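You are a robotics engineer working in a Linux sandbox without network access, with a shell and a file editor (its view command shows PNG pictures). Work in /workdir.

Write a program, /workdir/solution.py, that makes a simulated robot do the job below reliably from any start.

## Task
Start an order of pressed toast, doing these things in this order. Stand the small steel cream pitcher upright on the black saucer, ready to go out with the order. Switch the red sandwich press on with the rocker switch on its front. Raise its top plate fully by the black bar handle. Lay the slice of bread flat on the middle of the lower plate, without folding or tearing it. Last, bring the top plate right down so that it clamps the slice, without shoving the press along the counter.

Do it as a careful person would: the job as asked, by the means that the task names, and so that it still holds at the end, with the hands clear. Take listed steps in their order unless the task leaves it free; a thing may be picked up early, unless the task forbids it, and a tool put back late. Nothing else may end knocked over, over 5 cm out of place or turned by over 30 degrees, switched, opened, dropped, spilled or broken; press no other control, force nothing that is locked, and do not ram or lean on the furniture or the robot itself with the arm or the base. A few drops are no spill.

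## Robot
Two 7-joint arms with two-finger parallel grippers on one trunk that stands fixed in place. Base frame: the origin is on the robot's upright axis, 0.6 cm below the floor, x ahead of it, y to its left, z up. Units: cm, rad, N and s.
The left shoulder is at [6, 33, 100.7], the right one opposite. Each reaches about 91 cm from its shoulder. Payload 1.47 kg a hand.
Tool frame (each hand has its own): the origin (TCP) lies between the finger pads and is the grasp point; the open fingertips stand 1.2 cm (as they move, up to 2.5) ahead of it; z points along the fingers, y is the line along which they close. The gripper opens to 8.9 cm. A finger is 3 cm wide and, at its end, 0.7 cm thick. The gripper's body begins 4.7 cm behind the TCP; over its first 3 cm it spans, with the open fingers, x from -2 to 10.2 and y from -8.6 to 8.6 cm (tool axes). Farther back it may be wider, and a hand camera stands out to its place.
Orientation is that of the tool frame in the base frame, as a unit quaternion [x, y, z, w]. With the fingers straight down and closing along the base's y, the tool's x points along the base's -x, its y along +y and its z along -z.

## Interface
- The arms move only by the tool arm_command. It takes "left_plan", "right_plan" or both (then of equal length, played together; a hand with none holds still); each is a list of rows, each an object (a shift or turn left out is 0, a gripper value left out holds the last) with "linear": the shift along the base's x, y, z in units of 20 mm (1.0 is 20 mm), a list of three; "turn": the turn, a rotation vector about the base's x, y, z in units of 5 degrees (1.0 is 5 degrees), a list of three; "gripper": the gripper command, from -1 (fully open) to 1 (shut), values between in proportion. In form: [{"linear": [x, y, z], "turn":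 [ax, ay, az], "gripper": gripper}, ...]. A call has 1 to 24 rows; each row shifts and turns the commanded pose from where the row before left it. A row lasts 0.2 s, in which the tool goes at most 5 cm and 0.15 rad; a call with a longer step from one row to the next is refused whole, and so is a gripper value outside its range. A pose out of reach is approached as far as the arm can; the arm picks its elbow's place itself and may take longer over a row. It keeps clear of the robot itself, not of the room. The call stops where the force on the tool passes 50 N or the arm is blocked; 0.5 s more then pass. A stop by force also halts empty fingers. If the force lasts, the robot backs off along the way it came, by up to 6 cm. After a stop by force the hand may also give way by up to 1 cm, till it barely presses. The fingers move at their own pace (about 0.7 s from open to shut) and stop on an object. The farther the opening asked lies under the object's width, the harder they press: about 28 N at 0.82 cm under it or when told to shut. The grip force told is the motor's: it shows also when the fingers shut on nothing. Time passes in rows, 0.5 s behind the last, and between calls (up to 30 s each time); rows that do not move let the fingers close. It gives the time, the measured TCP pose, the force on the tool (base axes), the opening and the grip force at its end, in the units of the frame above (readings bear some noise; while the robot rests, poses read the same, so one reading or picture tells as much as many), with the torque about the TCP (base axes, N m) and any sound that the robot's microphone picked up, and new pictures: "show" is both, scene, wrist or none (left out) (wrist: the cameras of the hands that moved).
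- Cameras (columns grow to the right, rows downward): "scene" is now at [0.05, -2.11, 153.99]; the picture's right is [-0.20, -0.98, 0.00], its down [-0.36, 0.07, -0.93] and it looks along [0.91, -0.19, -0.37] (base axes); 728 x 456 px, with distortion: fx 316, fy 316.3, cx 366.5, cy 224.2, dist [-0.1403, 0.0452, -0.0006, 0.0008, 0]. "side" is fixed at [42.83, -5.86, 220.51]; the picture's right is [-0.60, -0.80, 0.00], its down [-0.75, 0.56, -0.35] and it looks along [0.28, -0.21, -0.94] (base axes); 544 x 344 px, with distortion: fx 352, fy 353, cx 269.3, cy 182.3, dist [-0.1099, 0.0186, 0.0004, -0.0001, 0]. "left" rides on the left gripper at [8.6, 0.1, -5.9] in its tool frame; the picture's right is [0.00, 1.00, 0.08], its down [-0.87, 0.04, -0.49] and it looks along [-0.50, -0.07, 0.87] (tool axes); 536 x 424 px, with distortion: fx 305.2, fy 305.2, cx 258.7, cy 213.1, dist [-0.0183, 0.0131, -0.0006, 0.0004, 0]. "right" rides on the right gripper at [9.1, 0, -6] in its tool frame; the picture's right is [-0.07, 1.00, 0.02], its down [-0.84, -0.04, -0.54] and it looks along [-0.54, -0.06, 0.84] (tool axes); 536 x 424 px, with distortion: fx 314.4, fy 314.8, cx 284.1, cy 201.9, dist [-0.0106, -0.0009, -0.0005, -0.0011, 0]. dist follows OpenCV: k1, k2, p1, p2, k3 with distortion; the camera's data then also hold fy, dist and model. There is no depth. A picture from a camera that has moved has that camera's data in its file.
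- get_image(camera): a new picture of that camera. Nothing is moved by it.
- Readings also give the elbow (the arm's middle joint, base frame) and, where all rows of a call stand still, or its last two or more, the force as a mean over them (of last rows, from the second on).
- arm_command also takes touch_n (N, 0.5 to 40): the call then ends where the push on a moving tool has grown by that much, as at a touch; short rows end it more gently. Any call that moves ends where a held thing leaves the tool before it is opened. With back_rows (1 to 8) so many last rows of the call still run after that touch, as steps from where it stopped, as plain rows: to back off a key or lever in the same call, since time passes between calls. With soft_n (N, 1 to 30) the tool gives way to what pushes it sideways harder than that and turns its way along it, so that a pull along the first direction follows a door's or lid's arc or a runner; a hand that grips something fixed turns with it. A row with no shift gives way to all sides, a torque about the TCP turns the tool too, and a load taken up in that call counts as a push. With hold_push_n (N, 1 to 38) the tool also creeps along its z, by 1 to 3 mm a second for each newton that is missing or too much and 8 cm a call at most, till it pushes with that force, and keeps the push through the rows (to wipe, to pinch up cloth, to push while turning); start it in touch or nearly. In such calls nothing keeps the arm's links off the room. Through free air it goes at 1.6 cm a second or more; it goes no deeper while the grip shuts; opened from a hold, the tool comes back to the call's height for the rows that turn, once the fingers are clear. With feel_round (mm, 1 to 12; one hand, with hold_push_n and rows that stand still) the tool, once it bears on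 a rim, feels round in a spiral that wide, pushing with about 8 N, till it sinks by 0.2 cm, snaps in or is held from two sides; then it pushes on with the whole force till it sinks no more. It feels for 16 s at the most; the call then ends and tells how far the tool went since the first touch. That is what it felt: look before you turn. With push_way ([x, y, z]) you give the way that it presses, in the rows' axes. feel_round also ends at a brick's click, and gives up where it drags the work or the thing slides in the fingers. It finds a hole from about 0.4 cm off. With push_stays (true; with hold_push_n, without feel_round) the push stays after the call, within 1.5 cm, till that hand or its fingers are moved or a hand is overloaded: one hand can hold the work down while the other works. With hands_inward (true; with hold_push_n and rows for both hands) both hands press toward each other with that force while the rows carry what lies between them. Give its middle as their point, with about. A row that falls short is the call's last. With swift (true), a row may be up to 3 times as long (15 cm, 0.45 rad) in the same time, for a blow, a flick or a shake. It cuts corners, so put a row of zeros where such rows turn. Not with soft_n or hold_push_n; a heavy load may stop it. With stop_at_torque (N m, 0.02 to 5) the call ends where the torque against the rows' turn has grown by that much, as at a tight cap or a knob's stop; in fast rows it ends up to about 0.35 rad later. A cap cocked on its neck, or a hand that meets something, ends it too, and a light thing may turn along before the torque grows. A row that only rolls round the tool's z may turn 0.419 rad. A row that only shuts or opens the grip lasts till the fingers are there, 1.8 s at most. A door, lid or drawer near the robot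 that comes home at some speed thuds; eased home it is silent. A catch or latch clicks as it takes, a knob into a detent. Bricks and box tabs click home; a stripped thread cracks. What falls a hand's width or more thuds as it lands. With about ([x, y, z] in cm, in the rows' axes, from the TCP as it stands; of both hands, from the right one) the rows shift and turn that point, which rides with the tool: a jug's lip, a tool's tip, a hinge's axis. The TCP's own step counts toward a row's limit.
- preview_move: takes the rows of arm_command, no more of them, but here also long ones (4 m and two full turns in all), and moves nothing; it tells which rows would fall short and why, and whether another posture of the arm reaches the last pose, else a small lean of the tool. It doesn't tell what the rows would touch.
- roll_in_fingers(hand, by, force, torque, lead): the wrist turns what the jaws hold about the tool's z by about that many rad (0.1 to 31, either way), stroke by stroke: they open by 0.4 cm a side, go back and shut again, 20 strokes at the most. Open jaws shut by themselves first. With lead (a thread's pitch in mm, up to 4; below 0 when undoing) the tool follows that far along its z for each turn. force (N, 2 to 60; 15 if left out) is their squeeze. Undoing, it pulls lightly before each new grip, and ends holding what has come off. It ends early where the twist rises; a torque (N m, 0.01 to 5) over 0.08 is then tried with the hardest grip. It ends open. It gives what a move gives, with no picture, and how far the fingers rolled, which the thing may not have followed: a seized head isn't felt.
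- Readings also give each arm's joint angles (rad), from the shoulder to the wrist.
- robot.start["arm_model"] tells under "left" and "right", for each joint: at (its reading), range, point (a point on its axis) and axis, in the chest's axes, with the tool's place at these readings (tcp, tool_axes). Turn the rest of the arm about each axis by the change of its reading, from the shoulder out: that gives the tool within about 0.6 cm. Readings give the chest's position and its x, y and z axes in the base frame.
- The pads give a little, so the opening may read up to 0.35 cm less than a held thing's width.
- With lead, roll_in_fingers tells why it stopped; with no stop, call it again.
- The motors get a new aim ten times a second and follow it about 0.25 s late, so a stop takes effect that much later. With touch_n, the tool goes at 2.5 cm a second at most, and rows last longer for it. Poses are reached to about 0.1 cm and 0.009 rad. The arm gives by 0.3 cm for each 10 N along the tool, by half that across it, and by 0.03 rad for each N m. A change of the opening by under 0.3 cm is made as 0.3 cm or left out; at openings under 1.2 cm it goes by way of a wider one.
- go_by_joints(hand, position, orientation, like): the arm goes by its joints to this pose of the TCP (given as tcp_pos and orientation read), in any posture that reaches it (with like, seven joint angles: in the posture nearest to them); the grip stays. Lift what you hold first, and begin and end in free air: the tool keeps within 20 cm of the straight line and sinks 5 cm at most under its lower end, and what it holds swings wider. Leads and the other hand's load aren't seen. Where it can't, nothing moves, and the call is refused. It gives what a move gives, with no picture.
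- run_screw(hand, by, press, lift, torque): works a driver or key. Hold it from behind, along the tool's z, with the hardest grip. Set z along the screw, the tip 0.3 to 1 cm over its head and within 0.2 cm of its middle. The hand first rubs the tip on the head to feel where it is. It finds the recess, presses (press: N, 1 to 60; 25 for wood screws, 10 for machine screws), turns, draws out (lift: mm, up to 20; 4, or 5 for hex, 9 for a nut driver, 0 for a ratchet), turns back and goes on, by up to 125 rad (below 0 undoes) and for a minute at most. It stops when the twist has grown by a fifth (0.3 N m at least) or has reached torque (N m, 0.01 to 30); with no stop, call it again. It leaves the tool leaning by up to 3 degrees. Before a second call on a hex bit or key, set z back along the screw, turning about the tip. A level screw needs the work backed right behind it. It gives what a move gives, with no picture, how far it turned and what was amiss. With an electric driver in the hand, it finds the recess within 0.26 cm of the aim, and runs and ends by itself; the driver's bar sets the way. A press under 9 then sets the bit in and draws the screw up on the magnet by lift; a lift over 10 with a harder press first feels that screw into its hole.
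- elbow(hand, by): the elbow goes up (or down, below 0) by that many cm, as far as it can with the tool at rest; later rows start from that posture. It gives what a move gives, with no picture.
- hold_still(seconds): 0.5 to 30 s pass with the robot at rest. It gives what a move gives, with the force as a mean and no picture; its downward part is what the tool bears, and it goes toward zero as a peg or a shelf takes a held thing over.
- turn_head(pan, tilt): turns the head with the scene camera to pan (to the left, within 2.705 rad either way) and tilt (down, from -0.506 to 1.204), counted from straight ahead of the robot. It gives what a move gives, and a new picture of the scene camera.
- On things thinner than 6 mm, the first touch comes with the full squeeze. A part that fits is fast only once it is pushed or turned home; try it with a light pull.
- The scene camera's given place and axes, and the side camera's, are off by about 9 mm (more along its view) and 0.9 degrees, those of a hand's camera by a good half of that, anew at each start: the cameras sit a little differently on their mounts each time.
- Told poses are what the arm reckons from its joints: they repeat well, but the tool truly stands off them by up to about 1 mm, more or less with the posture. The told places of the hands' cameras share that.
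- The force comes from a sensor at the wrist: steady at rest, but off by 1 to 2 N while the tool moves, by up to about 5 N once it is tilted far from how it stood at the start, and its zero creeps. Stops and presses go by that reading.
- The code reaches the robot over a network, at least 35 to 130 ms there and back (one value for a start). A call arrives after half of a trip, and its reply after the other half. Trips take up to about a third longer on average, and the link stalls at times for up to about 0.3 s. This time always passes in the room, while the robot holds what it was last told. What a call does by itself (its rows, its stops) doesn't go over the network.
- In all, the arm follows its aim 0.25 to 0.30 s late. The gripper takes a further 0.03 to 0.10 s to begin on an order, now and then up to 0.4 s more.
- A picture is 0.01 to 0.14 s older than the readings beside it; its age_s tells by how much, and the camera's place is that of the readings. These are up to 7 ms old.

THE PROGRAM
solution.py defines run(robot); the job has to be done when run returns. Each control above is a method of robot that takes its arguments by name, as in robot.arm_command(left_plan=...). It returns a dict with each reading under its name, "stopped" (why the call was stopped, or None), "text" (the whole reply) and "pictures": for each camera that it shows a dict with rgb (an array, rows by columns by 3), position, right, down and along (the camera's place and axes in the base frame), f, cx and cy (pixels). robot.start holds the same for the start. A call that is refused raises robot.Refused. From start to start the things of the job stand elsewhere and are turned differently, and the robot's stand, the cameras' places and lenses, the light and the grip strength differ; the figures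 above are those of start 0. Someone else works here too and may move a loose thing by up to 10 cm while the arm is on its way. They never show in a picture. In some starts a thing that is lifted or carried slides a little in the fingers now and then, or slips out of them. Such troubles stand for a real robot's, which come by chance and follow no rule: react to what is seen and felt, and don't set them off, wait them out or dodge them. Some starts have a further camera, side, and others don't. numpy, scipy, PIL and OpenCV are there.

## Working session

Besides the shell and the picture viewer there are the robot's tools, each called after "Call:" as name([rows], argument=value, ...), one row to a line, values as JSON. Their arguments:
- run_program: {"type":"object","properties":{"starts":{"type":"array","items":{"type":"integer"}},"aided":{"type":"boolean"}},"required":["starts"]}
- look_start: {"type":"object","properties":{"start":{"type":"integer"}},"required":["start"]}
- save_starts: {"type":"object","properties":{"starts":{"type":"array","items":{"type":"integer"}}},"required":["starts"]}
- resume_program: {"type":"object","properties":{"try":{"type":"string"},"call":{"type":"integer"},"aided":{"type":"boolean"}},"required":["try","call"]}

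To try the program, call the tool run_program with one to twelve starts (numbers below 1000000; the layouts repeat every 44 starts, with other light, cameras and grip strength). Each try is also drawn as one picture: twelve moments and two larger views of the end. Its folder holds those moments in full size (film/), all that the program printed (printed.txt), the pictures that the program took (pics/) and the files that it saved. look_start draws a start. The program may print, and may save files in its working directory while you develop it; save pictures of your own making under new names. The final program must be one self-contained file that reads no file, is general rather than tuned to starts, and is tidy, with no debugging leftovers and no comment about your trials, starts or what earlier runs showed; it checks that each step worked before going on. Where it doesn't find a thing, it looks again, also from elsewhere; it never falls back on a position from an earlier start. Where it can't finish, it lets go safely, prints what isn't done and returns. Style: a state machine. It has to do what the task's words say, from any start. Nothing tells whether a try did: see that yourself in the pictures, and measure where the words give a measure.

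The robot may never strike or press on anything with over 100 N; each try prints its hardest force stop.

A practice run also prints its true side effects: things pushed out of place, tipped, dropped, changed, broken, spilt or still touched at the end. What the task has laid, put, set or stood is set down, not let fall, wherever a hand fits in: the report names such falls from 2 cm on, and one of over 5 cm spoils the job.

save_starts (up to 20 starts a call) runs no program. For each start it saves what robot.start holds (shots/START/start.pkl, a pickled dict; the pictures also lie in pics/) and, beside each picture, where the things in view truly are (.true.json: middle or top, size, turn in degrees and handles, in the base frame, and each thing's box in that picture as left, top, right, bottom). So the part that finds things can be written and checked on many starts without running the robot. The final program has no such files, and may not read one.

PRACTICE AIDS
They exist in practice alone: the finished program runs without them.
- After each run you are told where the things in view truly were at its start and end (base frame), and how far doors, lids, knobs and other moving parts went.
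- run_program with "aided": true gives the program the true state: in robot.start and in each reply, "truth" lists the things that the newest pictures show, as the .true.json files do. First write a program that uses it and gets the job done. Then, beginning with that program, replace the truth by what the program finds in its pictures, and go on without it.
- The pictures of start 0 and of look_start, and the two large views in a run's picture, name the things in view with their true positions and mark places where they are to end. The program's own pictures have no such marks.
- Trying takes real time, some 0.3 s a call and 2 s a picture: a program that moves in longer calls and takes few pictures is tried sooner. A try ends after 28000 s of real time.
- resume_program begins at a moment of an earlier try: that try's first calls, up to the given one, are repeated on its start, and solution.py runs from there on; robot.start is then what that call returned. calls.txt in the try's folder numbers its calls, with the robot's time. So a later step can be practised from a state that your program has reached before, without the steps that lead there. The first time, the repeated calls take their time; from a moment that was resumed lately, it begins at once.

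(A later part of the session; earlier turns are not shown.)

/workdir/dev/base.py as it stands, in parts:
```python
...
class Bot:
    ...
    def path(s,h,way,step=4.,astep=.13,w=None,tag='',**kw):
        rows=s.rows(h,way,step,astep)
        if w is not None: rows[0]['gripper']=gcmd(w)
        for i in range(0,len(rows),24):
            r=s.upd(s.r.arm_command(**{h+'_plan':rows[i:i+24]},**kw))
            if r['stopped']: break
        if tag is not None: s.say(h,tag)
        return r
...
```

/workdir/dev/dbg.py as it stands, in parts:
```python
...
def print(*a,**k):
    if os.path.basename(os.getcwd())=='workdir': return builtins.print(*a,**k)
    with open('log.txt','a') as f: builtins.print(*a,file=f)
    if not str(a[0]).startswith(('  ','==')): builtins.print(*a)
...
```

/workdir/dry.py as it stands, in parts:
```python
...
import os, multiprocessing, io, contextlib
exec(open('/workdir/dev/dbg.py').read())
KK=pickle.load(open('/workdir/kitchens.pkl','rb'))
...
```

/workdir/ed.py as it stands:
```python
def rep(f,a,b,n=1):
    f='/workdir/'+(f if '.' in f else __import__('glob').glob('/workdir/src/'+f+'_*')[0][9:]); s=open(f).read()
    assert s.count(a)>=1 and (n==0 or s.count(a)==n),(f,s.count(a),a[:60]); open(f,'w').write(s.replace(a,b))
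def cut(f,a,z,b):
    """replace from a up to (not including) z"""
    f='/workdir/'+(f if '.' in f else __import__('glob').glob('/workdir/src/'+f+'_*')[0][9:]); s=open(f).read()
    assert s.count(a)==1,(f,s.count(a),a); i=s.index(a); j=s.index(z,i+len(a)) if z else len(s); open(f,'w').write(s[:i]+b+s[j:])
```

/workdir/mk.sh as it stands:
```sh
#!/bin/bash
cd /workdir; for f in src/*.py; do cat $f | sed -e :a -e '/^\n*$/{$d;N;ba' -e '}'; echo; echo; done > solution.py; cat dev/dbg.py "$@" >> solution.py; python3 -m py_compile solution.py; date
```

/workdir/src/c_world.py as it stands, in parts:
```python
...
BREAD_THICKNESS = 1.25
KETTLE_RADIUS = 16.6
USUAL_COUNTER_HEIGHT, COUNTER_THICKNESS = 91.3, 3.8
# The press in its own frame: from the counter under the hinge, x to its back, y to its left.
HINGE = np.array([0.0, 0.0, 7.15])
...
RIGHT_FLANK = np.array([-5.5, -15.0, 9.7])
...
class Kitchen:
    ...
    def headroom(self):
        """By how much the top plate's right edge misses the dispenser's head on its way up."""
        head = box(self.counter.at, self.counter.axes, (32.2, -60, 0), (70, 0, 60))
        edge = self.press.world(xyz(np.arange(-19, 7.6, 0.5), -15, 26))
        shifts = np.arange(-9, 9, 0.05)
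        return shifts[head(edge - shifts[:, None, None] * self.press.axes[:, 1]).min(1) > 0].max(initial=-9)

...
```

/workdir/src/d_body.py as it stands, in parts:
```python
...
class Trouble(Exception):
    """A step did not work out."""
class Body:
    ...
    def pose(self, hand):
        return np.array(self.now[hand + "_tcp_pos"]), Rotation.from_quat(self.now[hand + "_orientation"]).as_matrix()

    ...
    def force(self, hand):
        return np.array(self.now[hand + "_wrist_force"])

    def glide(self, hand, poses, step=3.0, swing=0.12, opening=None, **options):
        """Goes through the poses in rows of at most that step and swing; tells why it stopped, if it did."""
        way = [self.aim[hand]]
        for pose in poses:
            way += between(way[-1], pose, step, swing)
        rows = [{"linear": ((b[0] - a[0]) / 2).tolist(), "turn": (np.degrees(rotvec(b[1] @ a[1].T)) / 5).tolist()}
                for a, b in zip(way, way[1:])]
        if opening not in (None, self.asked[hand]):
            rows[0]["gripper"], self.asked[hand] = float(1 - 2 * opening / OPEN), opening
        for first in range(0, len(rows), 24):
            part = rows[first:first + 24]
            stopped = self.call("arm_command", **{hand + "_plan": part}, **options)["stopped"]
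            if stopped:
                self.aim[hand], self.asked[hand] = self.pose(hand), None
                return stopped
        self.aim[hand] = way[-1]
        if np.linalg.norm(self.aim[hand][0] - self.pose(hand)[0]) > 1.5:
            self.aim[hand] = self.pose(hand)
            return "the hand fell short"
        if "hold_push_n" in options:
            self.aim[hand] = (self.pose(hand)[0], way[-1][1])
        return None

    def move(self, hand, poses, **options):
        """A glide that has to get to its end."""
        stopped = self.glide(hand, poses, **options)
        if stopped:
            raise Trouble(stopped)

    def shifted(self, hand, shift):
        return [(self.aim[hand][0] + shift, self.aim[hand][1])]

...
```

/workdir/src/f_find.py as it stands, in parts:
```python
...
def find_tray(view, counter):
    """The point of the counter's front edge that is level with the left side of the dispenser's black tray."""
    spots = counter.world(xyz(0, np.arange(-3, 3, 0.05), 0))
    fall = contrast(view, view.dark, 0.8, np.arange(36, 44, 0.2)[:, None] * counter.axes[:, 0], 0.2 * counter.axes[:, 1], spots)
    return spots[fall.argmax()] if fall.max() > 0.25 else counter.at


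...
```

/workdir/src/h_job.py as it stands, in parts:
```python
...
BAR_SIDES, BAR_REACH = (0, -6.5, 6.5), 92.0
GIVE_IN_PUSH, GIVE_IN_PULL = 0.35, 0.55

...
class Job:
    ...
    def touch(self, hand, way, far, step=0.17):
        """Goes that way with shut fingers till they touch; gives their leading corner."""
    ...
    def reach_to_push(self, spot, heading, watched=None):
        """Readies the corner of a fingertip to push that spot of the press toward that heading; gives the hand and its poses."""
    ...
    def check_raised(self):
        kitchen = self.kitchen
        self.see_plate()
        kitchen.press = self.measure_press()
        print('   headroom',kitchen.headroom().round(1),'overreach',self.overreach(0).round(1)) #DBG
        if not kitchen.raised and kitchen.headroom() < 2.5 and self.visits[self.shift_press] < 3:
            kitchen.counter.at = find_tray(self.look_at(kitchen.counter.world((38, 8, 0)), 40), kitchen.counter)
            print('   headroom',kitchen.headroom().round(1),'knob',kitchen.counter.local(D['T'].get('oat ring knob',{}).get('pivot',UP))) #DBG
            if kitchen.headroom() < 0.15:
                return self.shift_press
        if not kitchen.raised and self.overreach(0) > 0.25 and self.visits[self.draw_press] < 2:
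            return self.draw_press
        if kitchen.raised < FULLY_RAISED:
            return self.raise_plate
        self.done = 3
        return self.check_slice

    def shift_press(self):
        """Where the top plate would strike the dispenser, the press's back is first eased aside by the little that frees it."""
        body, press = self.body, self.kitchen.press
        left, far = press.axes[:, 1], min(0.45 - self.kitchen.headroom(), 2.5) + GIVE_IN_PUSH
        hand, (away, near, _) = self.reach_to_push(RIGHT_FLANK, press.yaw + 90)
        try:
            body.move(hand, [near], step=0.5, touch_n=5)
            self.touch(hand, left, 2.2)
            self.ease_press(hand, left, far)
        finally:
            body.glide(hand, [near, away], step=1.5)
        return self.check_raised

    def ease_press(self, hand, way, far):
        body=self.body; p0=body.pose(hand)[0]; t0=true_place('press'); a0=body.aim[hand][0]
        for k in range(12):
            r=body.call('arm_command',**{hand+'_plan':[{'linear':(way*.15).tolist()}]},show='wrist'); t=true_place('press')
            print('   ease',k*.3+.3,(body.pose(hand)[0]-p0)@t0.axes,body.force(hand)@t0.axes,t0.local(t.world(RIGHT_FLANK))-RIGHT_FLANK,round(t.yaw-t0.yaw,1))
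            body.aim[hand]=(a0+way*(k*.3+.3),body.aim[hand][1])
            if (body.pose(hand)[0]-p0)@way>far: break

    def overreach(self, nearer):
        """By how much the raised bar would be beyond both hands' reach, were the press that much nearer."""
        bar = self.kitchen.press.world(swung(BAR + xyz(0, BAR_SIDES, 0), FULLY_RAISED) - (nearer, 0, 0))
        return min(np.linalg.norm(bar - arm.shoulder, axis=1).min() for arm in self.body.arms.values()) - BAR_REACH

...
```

```bash
cd /workdir && cat > /tmp/e.py <<'EOF'
import sys; sys.path.insert(0,'/workdir')
from ed import *
cut('h','    def shift_press(self):','    def overreach(self, nearer):','''    def shift_press(self):
        """Where the top plate would strike the dispenser, the press's back is first eased aside by the little
        that frees it. Under that load the hand lags behind its aim, so it goes by its readings."""
        body, press = self.body, self.kitchen.press
        left, far = press.axes[:, 1], min(0.4 - self.kitchen.headroom(), 2.5) / 1.2
        hand, (away, near, _) = self.reach_to_push(RIGHT_FLANK, press.yaw + 90)
        try:
            body.move(hand, [near], step=0.5, touch_n=5)
            self.touch(hand, left, 2.2)
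            touched = body.pose(hand)[0]
            while (body.pose(hand)[0] - touched) @ left < far:
                if np.linalg.norm(body.force(hand)) > 30:
                    raise Trouble("the press does not give")
                body.move(hand, body.shifted(hand, 0.2 * left), lag=3.5)
                print('   ease',far,(body.pose(hand)[0]-touched)@press.axes,body.force(hand)@press.axes) #DBG
        finally:
            body.glide(hand, [near, away], step=1.5)
        return self.check_raised

''')
rep('h','GIVE_IN_PUSH, GIVE_IN_PULL = 0.35, 0.55','GIVE_IN_PULL = 0.55')
rep('h','if kitchen.headroom() < 0.15:','if kitchen.headroom() < 0.1:')
rep('d','swing=0.12, opening=None, **options):','swing=0.12, opening=None, lag=1.5, **options):')
rep('d','self.pose(hand)[0]) > 1.5:','self.pose(hand)[0]) > lag:')
rep('f','''    """The point of the counter's front edge that is level with the left side of the dispenser's black tray."""''','''    """The point of the counter's front edge that is level with the dispenser's left side, told by its black tray."""''')
rep('f','return spots[fall.argmax()] if fall.max()','return spots[fall.argmax()] + TRAY_INSET * counter.axes[:, 1] if fall.max()')
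rep('c','KETTLE_RADIUS = 16.6\n','KETTLE_RADIUS = 16.6\nTRAY_INSET = 0.3\n')
EOF
python3 /tmp/e.py && ./mk.sh && export OMP_NUM_THREADS=1 OPENBLAS_NUM_THREADS=1 && time ONLY=turn,slide,lay timeout 560 python3 dry.py | grep -v "^settle\|^$" | cut -c1-110
```

```text
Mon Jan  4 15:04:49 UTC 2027
START 0 counter yaw 3 robot [-56.  64.]
headroom 6.4
slide right 1.48 [(<[ 59.15 -13.65  92.  ] 2.7>, (2.7274506120767716), 75)] [ 0.4   0.35 -0.05  1.36 -0.12  1.
   slow 11
lay right 0.36 [(0, 20, -90, 0, 7)] [ 1.54 -0.63 -0.94  2.48 -1.69  0.8   0.05]
park
START 2 counter yaw -5 robot [-50.  36.]
headroom 9.0
slide left 1.58 [(<[53.16 13.86 91.5 ] 85.3>, (-4.685020174449011), 75)] [ 0.42  0.3  -0.07  1.45 -0.08  1.15 
   slow 12
lay right 0.63 [(0, 20, -90, 0, 7)] [ 0.98  0.27  0.14  1.8  -1.16  1.03  0.25]
park
START 3 counter yaw 2 robot [-46.  40.]
headroom 5.2
slide left 1.05 [(<[47.36  3.86 91.3 ] 92.5>, (2.459742464055438), 90)] [ 0.49  0.45 -0.    1.16  0.    1.53  
   slow 12
lay right 0.94 [(0, 20, -90, -45, 7)] [ 0.69 -0.2   0.34  2.34 -1.18  0.77  0.25]
park
START 4 counter yaw -39 robot [-55.  38.]
headroom 9.0
slide right 0.69 [(<[ 48.75 -29.5   91.8 ] 51.1>, (-38.903793023494636), 90)] [ 0.62  0.03 -0.65  1.72  0.02  
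   slow 12
lay right 0.39 [(0, 20, -90, 0, 7)] [ 1.01 -0.57 -0.29  2.6  -1.21  1.27  0.37]
park
START 5 counter yaw -38 robot [-50.  40.]
headroom 9.0
slide right 0.46 [(<[ 48.79 -22.11  90.9 ] -38.4>, (-38.4435812467412), 90)] [ 0.01  0.03  0.12  1.73 -0.    1
   slow 13
lay right 0.25 [(0, 20, -90, 0, 7)] [ 1.27 -0.37 -0.37  2.45 -1.14  1.35  0.5 ]
park
START 6 counter yaw 4 robot [-31.  25.]
headroom -1.7
turn right 1.99 [(-60, 20, 120)] [-1.14 -0.45  0.87  2.51  1.88  1.07  0.02]
slide right 0.82 [(<[32.   13.36 90.7 ] 94.2>, (4.180798439089503), 90)] [ 0.97  0.5  -0.    1.1  -0.    1.54 
   slow 25
lay right 0.26 [(0, 20, -90, 0, 7)] [ 0.59 -0.04  0.93  2.16 -1.05  1.15  0.41]
park
START 7 counter yaw -5 robot [-45.  20.]
headroom 2.9
turn right 2.7 [(-60, 20, -45)] [-0.09  0.54 -0.4   1.71 -1.46 -1.15  0.23]
slide left 1.17 [(<[47.7  17.15 92.2 ] 85.0>, (-5.040946045102226), 90)] [ 0.42  0.09 -0.1   1.62  0.01  1.43 
   slow 20
lay right 0.92 [(15, 20, -90, 0, 7)] [ 0.36  0.16  0.84  1.99 -1.3   0.91  0.23]
park
START 8 counter yaw -43 robot [-55.  33.]
headroom 9.0
slide right 1.16 [(<[ 50.15 -28.63  92.1 ] 46.5>, (-43.48679235543543), 90)] [ 0.14  0.03 -0.12  1.7   0.    1
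   slow 24
lay right 0.4 [(0, 20, -90, 0, 7)] [ 1.07 -0.44 -0.34  2.48 -1.17  1.32  0.43]
park
START 9 counter yaw -44 robot [-46.  31.]
headroom 0.6
turn right 1.77 [(-50, 20, -30)] [ 0.13 -0.55 -1.61  2.12  0.75  1.14 -2.48]
slide right 0.67 [(<[ 40.92 -26.1   91.9 ] -43.5>, (-223.53984336720305), 90)] [ 0.49 -0.31 -0.36  2.03 -0.11 
   slow 14
lay right 0.43 [(0, 20, 90, 15, 7)] [ 1.46  0.   -0.38  2.3   2.2  -1.35  0.75]
park
START 10 counter yaw 4 robot [-45.  38.]
headroom 3.2
turn TROUBLE no hand has a clear way
slide left 0.79 [(<[46.51  7.62 91.1 ] 94.1>, (4.133946386577868), 90)] [ 0.42  0.41  0.    1.22 -0.    1.51  
   slow 14
lay right 0.77 [(0, 20, -90, 15, 7)] [ 0.37 -0.14  0.7   2.26 -1.15  0.77  0.25]
park
START 11 counter yaw -3 robot [-41.  34.]
headroom 8.1
slide left 0.52 [(<[43.59 14.61 91.9 ] 86.9>, (-3.1131081199274995), 90)] [ 0.49  0.06 -0.11  1.67  0.01  1.41
   slow 26
lay right 0.65 [(0, 20, -90, 0, 7)] [ 0.43  0.26  0.96  1.91 -1.26  1.29  0.38]
park
START 12 counter yaw 7 robot [-40.  48.]
headroom 5.5
slide left 0.44 [(<[41.21  6.31 90.7 ] 97.3>, (7.286181526397885), 90)] [ 0.59  0.14 -0.09  1.6   0.01  1.4   
   slow 18
lay left 0.12 [(0, 20, 90, 0, 7)] [ 0.84 -0.5   0.29  2.61 -1.01  0.94  0.28]
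park
START 13 counter yaw -2 robot [-51.  26.]
headroom -1.4
turn right 0.41 [(-30, 30, 105)] [ 0.53  0.34 -0.96  1.85  1.47  1.18 -0.06]
slide left 1.17 [(<[53.56 13.27 90.8 ] 87.5>, (-2.479341785269458), 90)] [ 0.36  0.3   0.    1.39 -0.    1.45 
   slow 30
lay right 0.63 [(0, 20, -90, 0, 7)] [ 0.94  0.24  0.15  1.86 -1.2   0.96  0.26]
park
START 14 counter yaw 4 robot [-46.  39.]
headroom 2.2
turn right 1.03 [(-40, 20, -30)] [-1.02  0.65  0.83  1.56  0.91  0.96 -2.36]
slide right 1.5 [(<[47.51  5.23 92.1 ] 4.1>, (-175.91850987702253), 90)] [ 0.66  0.58  0.    0.93 -0.    1.63 
   slow 27
lay right 0.25 [(0, 20, -90, -30, 7)] [ 0.38 -0.23  0.64  2.33 -1.1   0.7   0.18]
park
START 15 counter yaw -42 robot [-48.  39.]
headroom 6.0
slide right 1.71 [(<[ 38.46 -31.7   90.4 ] 48.1>, (-41.856657260386555), 90)] [ 0.44 -0.06 -0.56  1.84 -0.03  
   slow 14
lay right 0.45 [(0, 20, 90, 15, 7)] [ 1.42 -0.21 -0.32  2.58  2.12 -1.34  0.83]
park
START 16 counter yaw 6 robot [-51.  35.]
headroom 4.7
slide left 0.6 [(<[51.28 13.08 92.2 ] 96.1>, (6.089939049012017), 90)] [ 0.3   0.62  0.    0.87 -0.    1.66  0
   slow 17
lay left 0.61 [(0, 20, 90, -60, 7)] [ 1.04 -0.53 -0.29  2.6  -1.35  0.82  0.17]
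park
START 17 counter yaw -7 robot [-47.  18.]
headroom 9.0
slide left 1.28 [(<[51.3  19.24 92.3 ] 83.0>, (-7.047380178505925), 90)] [ 0.25  0.3  -0.05  1.34  0.01  1.5  
   slow 18
lay left 1.01 [(15, 28, 90, 15, 7)] [ 0.87 -0.68 -0.26  2.71 -1.34  0.76  0.07]
park
START 18 counter yaw -48 robot [-52.  33.]
headroom 7.7
slide right 0.83 [(<[ 44.19 -32.69  90.5 ] -47.6>, (-227.6154890812404), 90)] [-0.08  0.   -0.13  1.78  0.    
   slow 12
lay right 0.24 [(0, 20, 90, 0, 7)] [ 1.24 -0.02 -0.36  2.37  2.1  -1.25  0.74]
park
START 19 counter yaw 41 robot [-48.  65.]
headroom 9.0
slide left 0.42 [(<[45.85 23.34 92.4 ] 41.5>, (41.47922486411913), 90)] [ 0.69 -0.04 -0.59  1.77 -0.03  1.41  
   slow 12
lay left 0.05 [(0, 20, 90, 0, 7)] [ 0.97 -0.41 -0.04  2.48 -1.    1.37  0.46]
park
real	3m39.884s
user	6m59.722s
sys	0m0.542s
```

Call:
run_program(starts=[16,6,5,18,8,9,10,11,12,14], aided=true)

```text
start 16: the program ran to its end; ended at 332 s after 164 calls; force stops 0; side effects: none; picture: runs/032_start16/film.png
truly, at the start (base frame, cm): cream pitcher middle [78.1, 15.0, 96.7], turned 87.0 degrees; saucer middle [62.7, 33.1, 93.3], turned 48.0 degrees; sandwich press switch middle [63.2, -25.0, 95.0], turned to -7.0 degrees (shut -7.0, open 7.0); sandwich press plate middle [70.6, -11.0, 101.5], turned to -0.0 degrees (shut 0.0, open 100.0); slice of bread middle [64.6, 14.5, 92.9]; batter cup middle [57.6, 50.6, 97.7], turned -80.0 degrees; sugar pourer middle [34.5, -64.9, 142.3], turned 151.0 degrees; sugar pourer middle [43.0, -63.8, 142.3], turned -166.0 degrees; sugar pourer middle [25.4, -65.9, 142.3], turned -179.0 degrees; berry jam portion middle [38.0, -70.7, 112.1], turned 174.0 degrees; sugar pourer middle [51.8, -63.0, 142.3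], turned -148.0 degrees; berry bin lid middle [36.1, -72.6, 118.7], turned to -0.0 degrees (shut 0.0, open 85.0); sugar pourer lid middle [34.5, -64.8, 148.3], turned to -0.0 degrees (shut 0.0, open 100.0); grape jelly portion middle [47.1, -69.9, 112.1], turned -170.0 degrees; sugar pourer lid middle [42.9, -63.7, 148.3], turned to -0.0 degrees (shut 0.0, open 100.0); grape bin lid middle [47.3, -71.6, 120.8], turned to 16.1 degrees (shut 0.0, open 85.0)
truly, at the end (base frame, cm): cream pitcher middle [63.0, 34.7, 97.6], turned 88.0 degrees; saucer middle [62.7, 33.1, 93.3], turned 48.0 degrees; sandwich press switch middle [62.9, -25.1, 94.9], turned to 7.0 degrees (shut -7.0, open 7.0); sandwich press plate middle [70.3, -11.1, 102.0], turned to 2.0 degrees (shut 0.0, open 100.0); slice of bread middle [70.7, -10.8, 98.7]; bran flakes box middle [90.8, 49.1, 157.4], turned -83.0 degrees
truly, parts that move: sandwich press switch turns from -7 (shut) to 7 (open) degrees: -7 at the start, -7 to 7 on the way, 7 at the end; sandwich press plate turns from 0 (shut) to 100 (open) degrees: -0 at the start, -0 to 100 on the way, 2 at the end; berry bin lid turns from 0 (shut) to 85 (open) degrees: -0 at the start, -0 to -0 on the way, -0 at the end; sugar pourer lid turns from 0 (shut) to 100 (open) degrees: -0 at the start, -0 to -0 on the way, -0 at the end; sugar pourer lid turns from 0 (shut) to 100 (open) degrees: -0 at the start, -0 to -0 on the way, -0 at the end; grape bin lid turns from 0 (shut) to 85 (open) degrees: 16.1 at the start, 16.1 to 16.1 on the way, 16.1 at the end; oat ring knob turns from 0 (shut) to 300 (open) degrees: 0 at the start, 0 to 0 on the way, 0 at the end; soup drawer slides from 0 (shut) to 340 (open) mm: 0 at the start, 0 to 0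 on the way, 0 at the end
Done: the pitcher is on the saucer, and the press is on and shut on the slice.

start 6: the program ran to its end; ended at 331 s after 178 calls; force stops 0; side effects: none; picture: runs/032_start6/film.png
truly, at the start (base frame, cm): cream pitcher middle [57.0, 18.0, 95.2], turned 91.0 degrees; saucer middle [45.0, 35.7, 91.8], turned -95.0 degrees; sandwich press switch middle [42.3, -20.5, 93.7], turned to -7.0 degrees (shut -7.0, open 7.0); sandwich press plate middle [52.5, -8.4, 100.1], turned to -0.0 degrees (shut 0.0, open 100.0); slice of bread middle [39.3, 16.9, 91.4]; sugar pourer middle [29.1, -55.3, 140.9], turned -150.0 degrees; sugar pourer middle [20.2, -55.8, 140.9], turned -169.0 degrees; grape bin lid middle [24.2, -63.5, 117.2], turned to -0.0 degrees (shut 0.0, open 85.0); oat ring knob middle [64.8, -30.7, 117.2], turned to 0.0 degrees (shut 0.0, open 300.0); soup kettle lid middle [75.8, 29.2, 123.2], turned -54.0 degrees; sugar pourer lid middle [29.1, -55.2, 147.0], turned to -0.0 degrees (shut 0.0, open 100.0); bowl middle [49.4, -38.1, 93.1], turned -138.0 degrees; soup kettle heat dial middle [61.7, 18.9, 95.9], turned to 210.0 degrees (shut 210.0, open 0.0); sugar pourer middle [11.7, -56.5, 140.9], turned 149.0 degrees; berry bin lid middle [13.0, -64.3, 117.2], turned to -0.0 degrees (shut 0.0, open 85.0); corn flake knob middle [66.2, -50.7, 117.2], turned to 0.0 degrees (shut 0.0, open 300.0)
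truly, at the end (base frame, cm): cream pitcher middle [45.0, 37.4, 96.1], turned 91.0 degrees; saucer middle [45.0, 35.7, 91.8], turned -95.0 degrees; sandwich press plate middle [52.6, -7.1, 100.5], turned to 1.7 degrees (shut 0.0, open 100.0); slice of bread middle [52.4, -7.1, 97.3]; oatmeal box middle [76.5, 2.7, 156.0], turned -86.0 degrees; oatmeal box middle [75.7, 13.2, 156.0], turned -86.0 degrees; rice puffs box middle [75.0, 23.6, 156.0], turned -86.0 degrees; rice puffs box middle [74.2, 34.1, 156.0], turned -86.0 degrees; oat ring hopper lid middle [76.3, -29.9, 152.5], turned 94.0 degrees
truly, parts that move: sandwich press switch turns from -7 (shut) to 7 (open) degrees: -7 at the start, -7 to 7 on the way, 7 at the end; sandwich press plate turns from 0 (shut) to 100 (open) degrees: -0 at the start, -0 to 100 on the way, 1.7 at the end; grape bin lid turns from 0 (shut) to 85 (open) degrees: -0 at the start, -0 to -0 on the way, -0 at the end; oat ring knob turns from 0 (shut) to 300 (open) degrees: 0 at the start, 0 to 0 on the way, 0 at the end; sugar pourer lid turns from 0 (shut) to 100 (open) degrees: -0 at the start, -0 to -0 on the way, -0 at the end; soup kettle heat dial turns from 210 (shut) to 0 (open) degrees: 210 at the start, 210 to 210 on the way, 210 at the end; berry bin lid turns from 0 (shut) to 85 (open) degrees: -0 at the start, -0 to -0 on the way, -0 at the end; corn flake knob turns from 0 (shut) to 300 (open) degrees: 0 at the start, 0 to 0 on the way, 0 at the end
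Done: the pitcher is on the saucer, and the press is on and shut on the slice.

start 5: the program ran to its end; ended at 261 s after 134 calls; force stops 0; side effects: none; picture: runs/032_start5/film.png
truly, at the start (base frame, cm): cream pitcher middle [67.7, -39.3, 95.4], turned 65.0 degrees; saucer middle [71.9, -14.1, 92.0], turned -139.0 degrees; sandwich press plate middle [45.5, -54.1, 100.2], turned to -0.0 degrees (shut 0.0, open 100.0); slice of bread middle [53.7, -26.0, 91.6]
truly, at the end (base frame, cm): cream pitcher middle [72.9, -12.6, 96.3], turned 66.0 degrees; saucer middle [71.9, -14.1, 92.0], turned -139.0 degrees; sandwich press switch middle [29.8, -56.6, 93.7], turned to 7.0 degrees (shut -7.0, open 7.0); sandwich press plate middle [45.5, -54.2, 100.6], turned to 1.7 degrees (shut 0.0, open 100.0); slice of bread middle [45.3, -53.9, 97.4]
truly, parts that move: sandwich press plate turns from 0 (shut) to 100 (open) degrees: -0 at the start, -0 to 100 on the way, 1.7 at the end; sandwich press switch turns from -7 (shut) to 7 (open) degrees: -7 at the start, -7 to 7 on the way, 7 at the end; soup kettle heat dial turns from 210 (shut) to 0 (open) degrees: 210 at the start, 210 to 210 on the way, 210 at the end; soup drawer slides from 0 (shut) to 340 (open) mm: 62.9 at the start, 62.9 to 62.9 on the way, 62.9 at the end; waffle drawer slides from 0 (shut) to 340 (open) mm: 0 at the start, 0 to 0 on the way, 0 at the end; oat ring knob turns from 0 (shut) to 300 (open) degrees: 0 at the start, 0 to 0 on the way, 0 at the end; corn flake knob turns from 0 (shut) to 300 (open) degrees: 0 at the start, 0 to 0 on the way, 0 at the end; cereal drawer slides from 0 (shut) to 340 (open) mm: 0 at the start, 0 to 0 on the way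, 0 at the end
Done: the pitcher is on the saucer, and the press is on and shut on the slice.

start 18: the program ran to its end; ended at 314 s after 162 calls; force stops 0; side effects: none; picture: runs/032_start18/film.png
truly, at the start (base frame, cm): cream pitcher middle [61.8, -50.0, 95.0], turned 57.0 degrees; saucer middle [65.3, -29.7, 91.6], turned -147.0 degrees; sandwich press switch middle [21.9, -63.6, 93.3], turned to -7.0 degrees (shut -7.0, open 7.0); sandwich press plate middle [37.6, -61.0, 99.8], turned to -0.0 degrees (shut 0.0, open 100.0); slice of bread middle [52.6, -41.9, 91.1]
truly, at the end (base frame, cm): cream pitcher middle [66.5, -28.4, 95.9], turned 62.0 degrees; saucer middle [65.3, -29.7, 91.6], turned -147.0 degrees; sandwich press switch middle [21.9, -63.6, 93.2], turned to 7.0 degrees (shut -7.0, open 7.0); sandwich press plate middle [37.6, -61.0, 100.2], turned to 1.9 degrees (shut 0.0, open 100.0); slice of bread middle [37.9, -61.2, 96.9]; sandwich press middle [39.5, -62.3, 93.8], turned -125.0 degrees
truly, parts that move: sandwich press switch turns from -7 (shut) to 7 (open) degrees: -7 at the start, -7 to 7 on the way, 7 at the end; sandwich press plate turns from 0 (shut) to 100 (open) degrees: -0 at the start, -0 to 100 on the way, 1.9 at the end; oat ring knob turns from 0 (shut) to 300 (open) degrees: 0 at the start, 0 to 0 on the way, 0 at the end; soup drawer slides from 0 (shut) to 340 (open) mm: 0 at the start, 0 to 0 on the way, 0 at the end; soup kettle heat dial turns from 210 (shut) to 0 (open) degrees: 210 at the start, 210 to 210 on the way, 210 at the end; cereal drawer slides from 0 (shut) to 340 (open) mm: 0 at the start, 0 to 0 on the way, 0 at the end; corn flake knob turns from 0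 (shut) to 300 (open) degrees: 0 at the start, 0 to 0 on the way, 0 at the end
lay_slice: stopped in row 7 (right hand): the held thing left the tool; the commanded pose is now the measured one
Done: the pitcher is on the saucer, and the press is on and shut on the slice.

start 8: the program ran to its end; ended at 284 s after 136 calls; force stops 0; side effects: none; picture: runs/032_start8/film.png
truly, at the start (base frame, cm): cream pitcher middle [67.6, -44.4, 96.6], turned 58.0 degrees; saucer middle [71.8, -19.0, 93.2], turned 41.0 degrees; sandwich press switch middle [28.6, -60.8, 94.9], turned to -7.0 degrees (shut -7.0, open 7.0); sandwich press plate middle [43.7, -56.4, 101.4], turned to -0.0 degrees (shut 0.0, open 100.0); slice of bread middle [53.7, -32.0, 92.8]
truly, at the end (base frame, cm): cream pitcher middle [72.8, -17.9, 97.5], turned 58.0 degrees; saucer middle [71.8, -19.0, 93.2], turned 41.0 degrees; sandwich press switch middle [28.6, -60.8, 94.9], turned to 7.0 degrees (shut -7.0, open 7.0); sandwich press plate middle [43.8, -56.4, 101.8], turned to 1.7 degrees (shut 0.0, open 100.0); slice of bread middle [43.7, -56.3, 98.6]
truly, parts that move: sandwich press switch turns from -7 (shut) to 7 (open) degrees: -7 at the start, -7 to 7 on the way, 7 at the end; sandwich press plate turns from 0 (shut) to 100 (open) degrees: -0 at the start, -0 to 100 on the way, 1.7 at the end; oat ring knob turns from 0 (shut) to 300 (open) degrees: 0 at the start, 0 to 0 on the way, 0 at the end; soup drawer slides from 0 (shut) to 340 (open) mm: 0 at the start, 0 to 0 on the way, 0 at the end; soup kettle heat dial turns from 210 (shut) to 0 (open) degrees: 210 at the start, 210 to 210 on the way, 210 at the end; waffle drawer slides from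 0 (shut) to 340 (open) mm: 25.9 at the start, 25.9 to 25.9 on the way, 25.9 at the end; corn flake knob turns from 0 (shut) to 300 (open) degrees: 0 at the start, 0 to 0 on the way, 0 at the end; cereal drawer slides from 0 (shut) to 340 (open) mm: 59.6 at the start, 59.6 to 59.6 on the way, 59.6 at the end
Done: the pitcher is on the saucer, and the press is on and shut on the slice.

start 9: the program ran to its end; ended at 297 s after 154 calls; force stops 0; side effects: none; picture: runs/032_start9/film.png
truly, at the start (base frame, cm): cream pitcher middle [58.8, -45.9, 96.4], turned 37.0 degrees; saucer middle [63.5, -22.2, 93.0], turned 102.0 degrees; sandwich press plate middle [34.1, -57.2, 101.2], turned to -0.0 degrees (shut 0.0, open 100.0); slice of bread middle [44.6, -29.6, 92.5]
truly, at the end (base frame, cm): cream pitcher middle [70.3, -20.9, 97.3], turned 36.0 degrees; saucer middle [69.1, -21.8, 93.0], turned 102.0 degrees; sandwich press plate middle [34.2, -57.2, 101.6], turned to 1.8 degrees (shut 0.0, open 100.0); slice of bread middle [33.7, -57.4, 98.4]; sandwich press middle [36.1, -58.5, 95.2], turned -124.0 degrees; oat ring knob middle [25.5, -84.0, 118.4], turned to 0.0 degrees (shut 0.0, open 300.0); oatmeal box middle [58.1, -70.2, 156.8], turned -134.0 degrees
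truly, parts that move: sandwich press plate turns from 0 (shut) to 100 (open) degrees: -0 at the start, -0 to 100 on the way, 1.8 at the end; oat ring knob turns from 0 (shut) to 300 (open) degrees: 0 at the start, 0 to 0 on the way, 0 at the end; sandwich press switch turns from -7 (shut) to 7 (open) degrees: -7 at the start, -7 to 7 on the way, 7 at the end; soup kettle heat dial turns from 210 (shut) to 0 (open) degrees: 210 at the start, 210 to 210 on the way, 210 at the end; soup drawer slides from 0 (shut) to 340 (open) mm: 58.1 at the start, 58.1 to 58.1 on the way, 58.1 at the end; cereal drawer slides from 0 (shut) to 340 (open) mm: 0 at the start, 0 to 0 on the way, 0 at the end
Done: the pitcher is on the saucer, and the press is on and shut on the slice.

start 10: the program ran to its end; ended at 362 s after 182 calls; force stops 0; side effects: none; picture: runs/032_start10/film.png
truly, at the start (base frame, cm): cream pitcher middle [74.1, 6.9, 95.6], turned 106.0 degrees; saucer middle [55.2, 28.1, 92.2], turned 0.0 degrees; sandwich press switch middle [59.9, -32.4, 93.9], turned to -7.0 degrees (shut -7.0, open 7.0); sandwich press plate middle [66.6, -18.0, 100.4], turned to -0.0 degrees (shut 0.0, open 100.0); slice of bread middle [58.7, 8.5, 91.7]; sugar pourer middle [34.8, -67.4, 141.1], turned -169.0 degrees; sugar pourer middle [43.8, -67.0, 141.1], turned -150.0 degrees; batter cup middle [62.3, 42.8, 96.6], turned -77.0 degrees; grape bin lid middle [38.8, -75.2, 117.6], turned to -0.0 degrees (shut 0.0, open 85.0); sugar pourer lid middle [43.7, -66.9, 147.0], turned to -0.0 degrees (shut 0.0, open 100.0); berry bin lid middle [27.6, -75.9, 117.6], turned to -0.0 degrees (shut 0.0, open 85.0)
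truly, at the end (base frame, cm): cream pitcher middle [54.6, 29.8, 96.5], turned 102.0 degrees; saucer middle [55.2, 28.1, 92.2], turned 0.0 degrees; sandwich press plate middle [66.7, -18.0, 100.8], turned to 1.9 degrees (shut 0.0, open 100.0); slice of bread middle [66.9, -17.5, 97.5]; bran flakes box middle [88.4, 32.8, 155.8], turned -86.0 degrees; rice puffs box middle [89.1, 22.3, 155.8], turned -86.0 degrees; bran flakes box middle [87.7, 43.2, 155.8], turned -86.0 degrees; rice puffs box middle [89.8, 11.8, 155.8], turned -86.0 degrees
truly, parts that move: sandwich press switch turns from -7 (shut) to 7 (open) degrees: -7 at the start, -7 to 7 on the way, 7 at the end; sandwich press plate turns from 0 (shut) to 100 (open) degrees: -0 at the start, -0 to 100 on the way, 1.9 at the end; grape bin lid turns from 0 (shut) to 85 (open) degrees: -0 at the start, -0 to -0 on the way, -0 at the end; sugar pourer lid turns from 0 (shut) to 100 (open) degrees: -0 at the start, -0 to -0 on the way, -0 at the end; berry bin lid turns from 0 (shut) to 85 (open) degrees: -0 at the start, -0 to -0 on the way, -0 at the end; oat ring knob turns from 0 (shut) to 300 (open) degrees: 0 at the start, 0 to 0 on the way, 0 at the end; soup drawer slides from 0 (shut) to 340 (open) mm: 0 at the start, 0 to 0 on the way, 0 at the end; soup kettle heat dial turns from 210 (shut) to 0 (open) degrees: 210 at the start, 210 to 210 on the way, 210 at the end
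slide_to_edge: the slice did not follow the fingers
lay_slice: stopped in row 10 (right hand): the held thing left the tool; the commanded pose is now the measured one
Done: the pitcher is on the saucer, and the press is on and shut on the slice.

start 11: the program ran to its end; ended at 290 s after 136 calls; force stops 0; side effects: none; picture: runs/032_start11/film.png
truly, at the start (base frame, cm): cream pitcher middle [69.0, 14.6, 96.4], turned 80.0 degrees; saucer middle [57.6, 34.1, 93.0], turned 158.0 degrees; sandwich press switch middle [47.7, -22.0, 94.7], turned to -7.0 degrees (shut -7.0, open 7.0); sandwich press plate middle [60.3, -12.5, 101.2], turned to -0.0 degrees (shut 0.0, open 100.0); slice of bread middle [51.1, 14.2, 92.6]; bowl middle [58.0, -38.9, 94.3], turned -166.0 degrees; batter cup middle [54.2, 51.4, 97.5], turned -102.0 degrees; sugar pourer middle [31.0, -67.9, 142.1], turned -157.0 degrees; oat ring knob middle [69.4, -48.0, 118.4], turned to 0.0 degrees (shut 0.0, open 300.0); sugar pourer middle [22.1, -67.2, 142.1], turned -176.0 degrees; sugar pourer lid middle [31.0, -67.8, 148.1], turned to -0.0 degrees (shut 0.0, open 100.0); grape bin lid middle [25.1, -75.4, 118.5], turned to -0.0 degrees (shut 0.0, open 85.0)
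truly, at the end (base frame, cm): cream pitcher middle [57.6, 35.8, 97.3], turned 82.0 degrees; saucer middle [57.6, 34.1, 93.0], turned 158.0 degrees; sandwich press switch middle [47.7, -22.0, 94.7], turned to 7.0 degrees (shut -7.0, open 7.0); sandwich press plate middle [60.4, -12.5, 101.7], turned to 1.7 degrees (shut 0.0, open 100.0); slice of bread middle [59.9, -12.3, 98.4]; bran flakes box middle [87.4, 25.7, 157.3], turned -93.0 degrees; bran flakes box middle [88.0, 36.2, 157.3], turned -93.0 degrees; rice puffs box middle [86.9, 15.2, 157.3], turned -93.0 degrees; oatmeal box middle [85.8, -5.8, 157.3], turned -93.0 degrees; oatmeal box middle [85.2, -16.3, 157.3], turned -93.0 degrees; rice puffs box middle [86.3, 4.7, 157.3], turned -93.0 degrees
truly, parts that move: sandwich press switch turns from -7 (shut) to 7 (open) degrees: -7 at the start, -7 to 7 on the way, 7 at the end; sandwich press plate turns from 0 (shut) to 100 (open) degrees: -0 at the start, -0 to 100 on the way, 1.7 at the end; oat ring knob turns from 0 (shut) to 300 (open) degrees: 0 at the start, 0 to 0 on the way, 0 at the end; sugar pourer lid turns from 0 (shut) to 100 (open) degrees: -0 at the start, -0 to -0 on the way, -0 at the end; grape bin lid turns from 0 (shut) to 85 (open) degrees: -0 at the start, -0 to -0 on the way, -0 at the end; soup kettle heat dial turns from 210 (shut) to 0 (open) degrees: 210 at the start, 210 to 210 on the way, 210 at the end; soup drawer slides from 0 (shut) to 340 (open) mm: 0 at the start, 0 to 0 on the way, 0 at the end; waffle drawer slides from 0 (shut) to 340 (open) mm: 31.9 at the start, 31.9 to 31.9 on the way, 31.9 at the end
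Done: the pitcher is on the saucer, and the press is on and shut on the slice.

start 12: the program ran to its end; ended at 259 s after 131 calls; force stops 0; side effects: none; picture: runs/032_start12/film.png
truly, at the start (base frame, cm): cream pitcher middle [62.8, 8.3, 95.2], turned 111.0 degrees; saucer middle [48.8, 30.1, 91.8], turned -79.0 degrees; sandwich press switch middle [47.2, -29.1, 93.5], turned to -7.0 degrees (shut -7.0, open 7.0); sandwich press plate middle [58.6, -18.0, 100.0], turned to -0.0 degrees (shut 0.0, open 100.0); slice of bread middle [50.5, 7.5, 91.4]; batter cup middle [51.1, 52.0, 96.2], turned -126.0 degrees; soup kettle heat dial middle [63.9, 27.4, 95.9], turned to 210.0 degrees (shut 210.0, open 0.0); bowl middle [60.2, -43.4, 93.1], turned 136.0 degrees; sandwich press middle [60.9, -18.0, 94.1], turned -90.0 degrees
truly, at the end (base frame, cm): cream pitcher middle [48.3, 31.7, 96.1], turned 111.0 degrees; saucer middle [48.8, 30.1, 91.8], turned -79.0 degrees; sandwich press plate middle [58.6, -18.0, 100.4], turned to 1.8 degrees (shut 0.0, open 100.0); slice of bread middle [58.9, -18.1, 97.2]
truly, parts that move: sandwich press switch turns from -7 (shut) to 7 (open) degrees: -7 at the start, -7 to 7 on the way, 7 at the end; sandwich press plate turns from 0 (shut) to 100 (open) degrees: -0 at the start, -0 to 100 on the way, 1.8 at the end; soup kettle heat dial turns from 210 (shut) to 0 (open) degrees: 210 at the start, 210 to 210 on the way, 210 at the end; soup drawer slides from 0 (shut) to 340 (open) mm: 0 at the start, 0 to 0 on the way, 0 at the end; waffle drawer slides from 0 (shut) to 340 (open) mm: 0 at the start, 0 to 0 on the way, 0 at the end; oat ring knob turns from 0 (shut) to 300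 (open) degrees: 0 at the start, 0 to 0 on the way, 0 at the end; corn flake knob turns from 0 (shut) to 300 (open) degrees: 0 at the start, 0 to 0 on the way, 0 at the end; cereal drawer slides from 0 (shut) to 340 (open) mm: 28.2 at the start, 28.2 to 28.2 on the way, 28.2 at the end
Done: the pitcher is on the saucer, and the press is on and shut on the slice.

start 14: the program ran to its end; ended at 286 s after 149 calls; force stops 0; side effects: none; picture: runs/032_start14/film.png
truly, at the start (base frame, cm): cream pitcher middle [74.2, 8.2, 96.6], turned 109.0 degrees; saucer middle [51.5, 28.1, 93.2], turned -40.0 degrees; sandwich press switch middle [56.5, -29.4, 94.9], turned to -7.0 degrees (shut -7.0, open 7.0); sandwich press plate middle [66.9, -17.5, 101.4], turned to -0.0 degrees (shut 0.0, open 100.0); slice of bread middle [54.1, 5.7, 92.7]; bowl middle [55.8, -44.4, 94.5], turned -157.0 degrees; sugar pourer middle [35.8, -68.9, 142.7], turned -168.0 degrees; sugar pourer middle [27.3, -69.7, 142.7], turned 149.0 degrees; sugar pourer middle [44.7, -68.4, 142.7], turned -150.0 degrees; batter cup middle [59.1, 55.1, 97.6], turned 174.0 degrees; sugar pourer middle [18.2, -70.4, 142.7], turned 179.0 degrees; grape bin lid middle [39.8, -76.6, 118.6], turned to -0.0 degrees (shut 0.0, open 85.0); sugar pourer lid middle [35.8, -68.8, 149.2], turned to -0.0 degrees (shut 0.0, open 100.0)
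truly, at the end (base frame, cm): cream pitcher middle [51.1, 29.7, 97.5], turned 110.0 degrees; saucer middle [51.5, 28.1, 93.2], turned -40.0 degrees; sandwich press switch middle [56.5, -29.4, 94.8], turned to 7.0 degrees (shut -7.0, open 7.0); sandwich press plate middle [67.0, -17.5, 101.8], turned to 1.7 degrees (shut 0.0, open 100.0); slice of bread middle [67.3, -17.4, 98.5]; bran flakes box middle [88.3, 31.8, 157.3], turned -85.0 degrees; rice puffs box middle [89.2, 21.4, 157.3], turned -85.0 degrees; bran flakes box middle [87.5, 42.3, 157.3], turned -85.0 degrees; rice puffs box middle [90.0, 10.9, 157.3], turned -85.0 degrees
truly, parts that move: sandwich press switch turns from -7 (shut) to 7 (open) degrees: -7 at the start, -7 to 7 on the way, 7 at the end; sandwich press plate turns from 0 (shut) to 100 (open) degrees: -0 at the start, -0 to 100 on the way, 1.7 at the end; grape bin lid turns from 0 (shut) to 85 (open) degrees: -0 at the start, -0 to -0 on the way, -0 at the end; sugar pourer lid turns from 0 (shut) to 100 (open) degrees: -0 at the start, -0 to -0 on the way, -0 at the end; sugar pourer lid turns from 0 (shut) to 100 (open) degrees: -0 at the start, -0 to -0 on the way, -0 at the end; sugar pourer lid turns from 0 (shut) to 100 (open) degrees: -0 at the start, -0 to -0 on the way, -0 at the end; oat ring knob turns from 0 (shut) to 300 (open) degrees: 0 at the start, 0 to 0 on the way, 0 at the end; soup drawer slides from 0 (shut) to 340 (open) mm: 66.4 at the start, 66.4 to 66.4 on the way, 66.4 at the end
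check_pitcher: the hand's camera does not find both pitcher and saucer
Done: the pitcher is on the saucer, and the press is on and shut on the slice.
```

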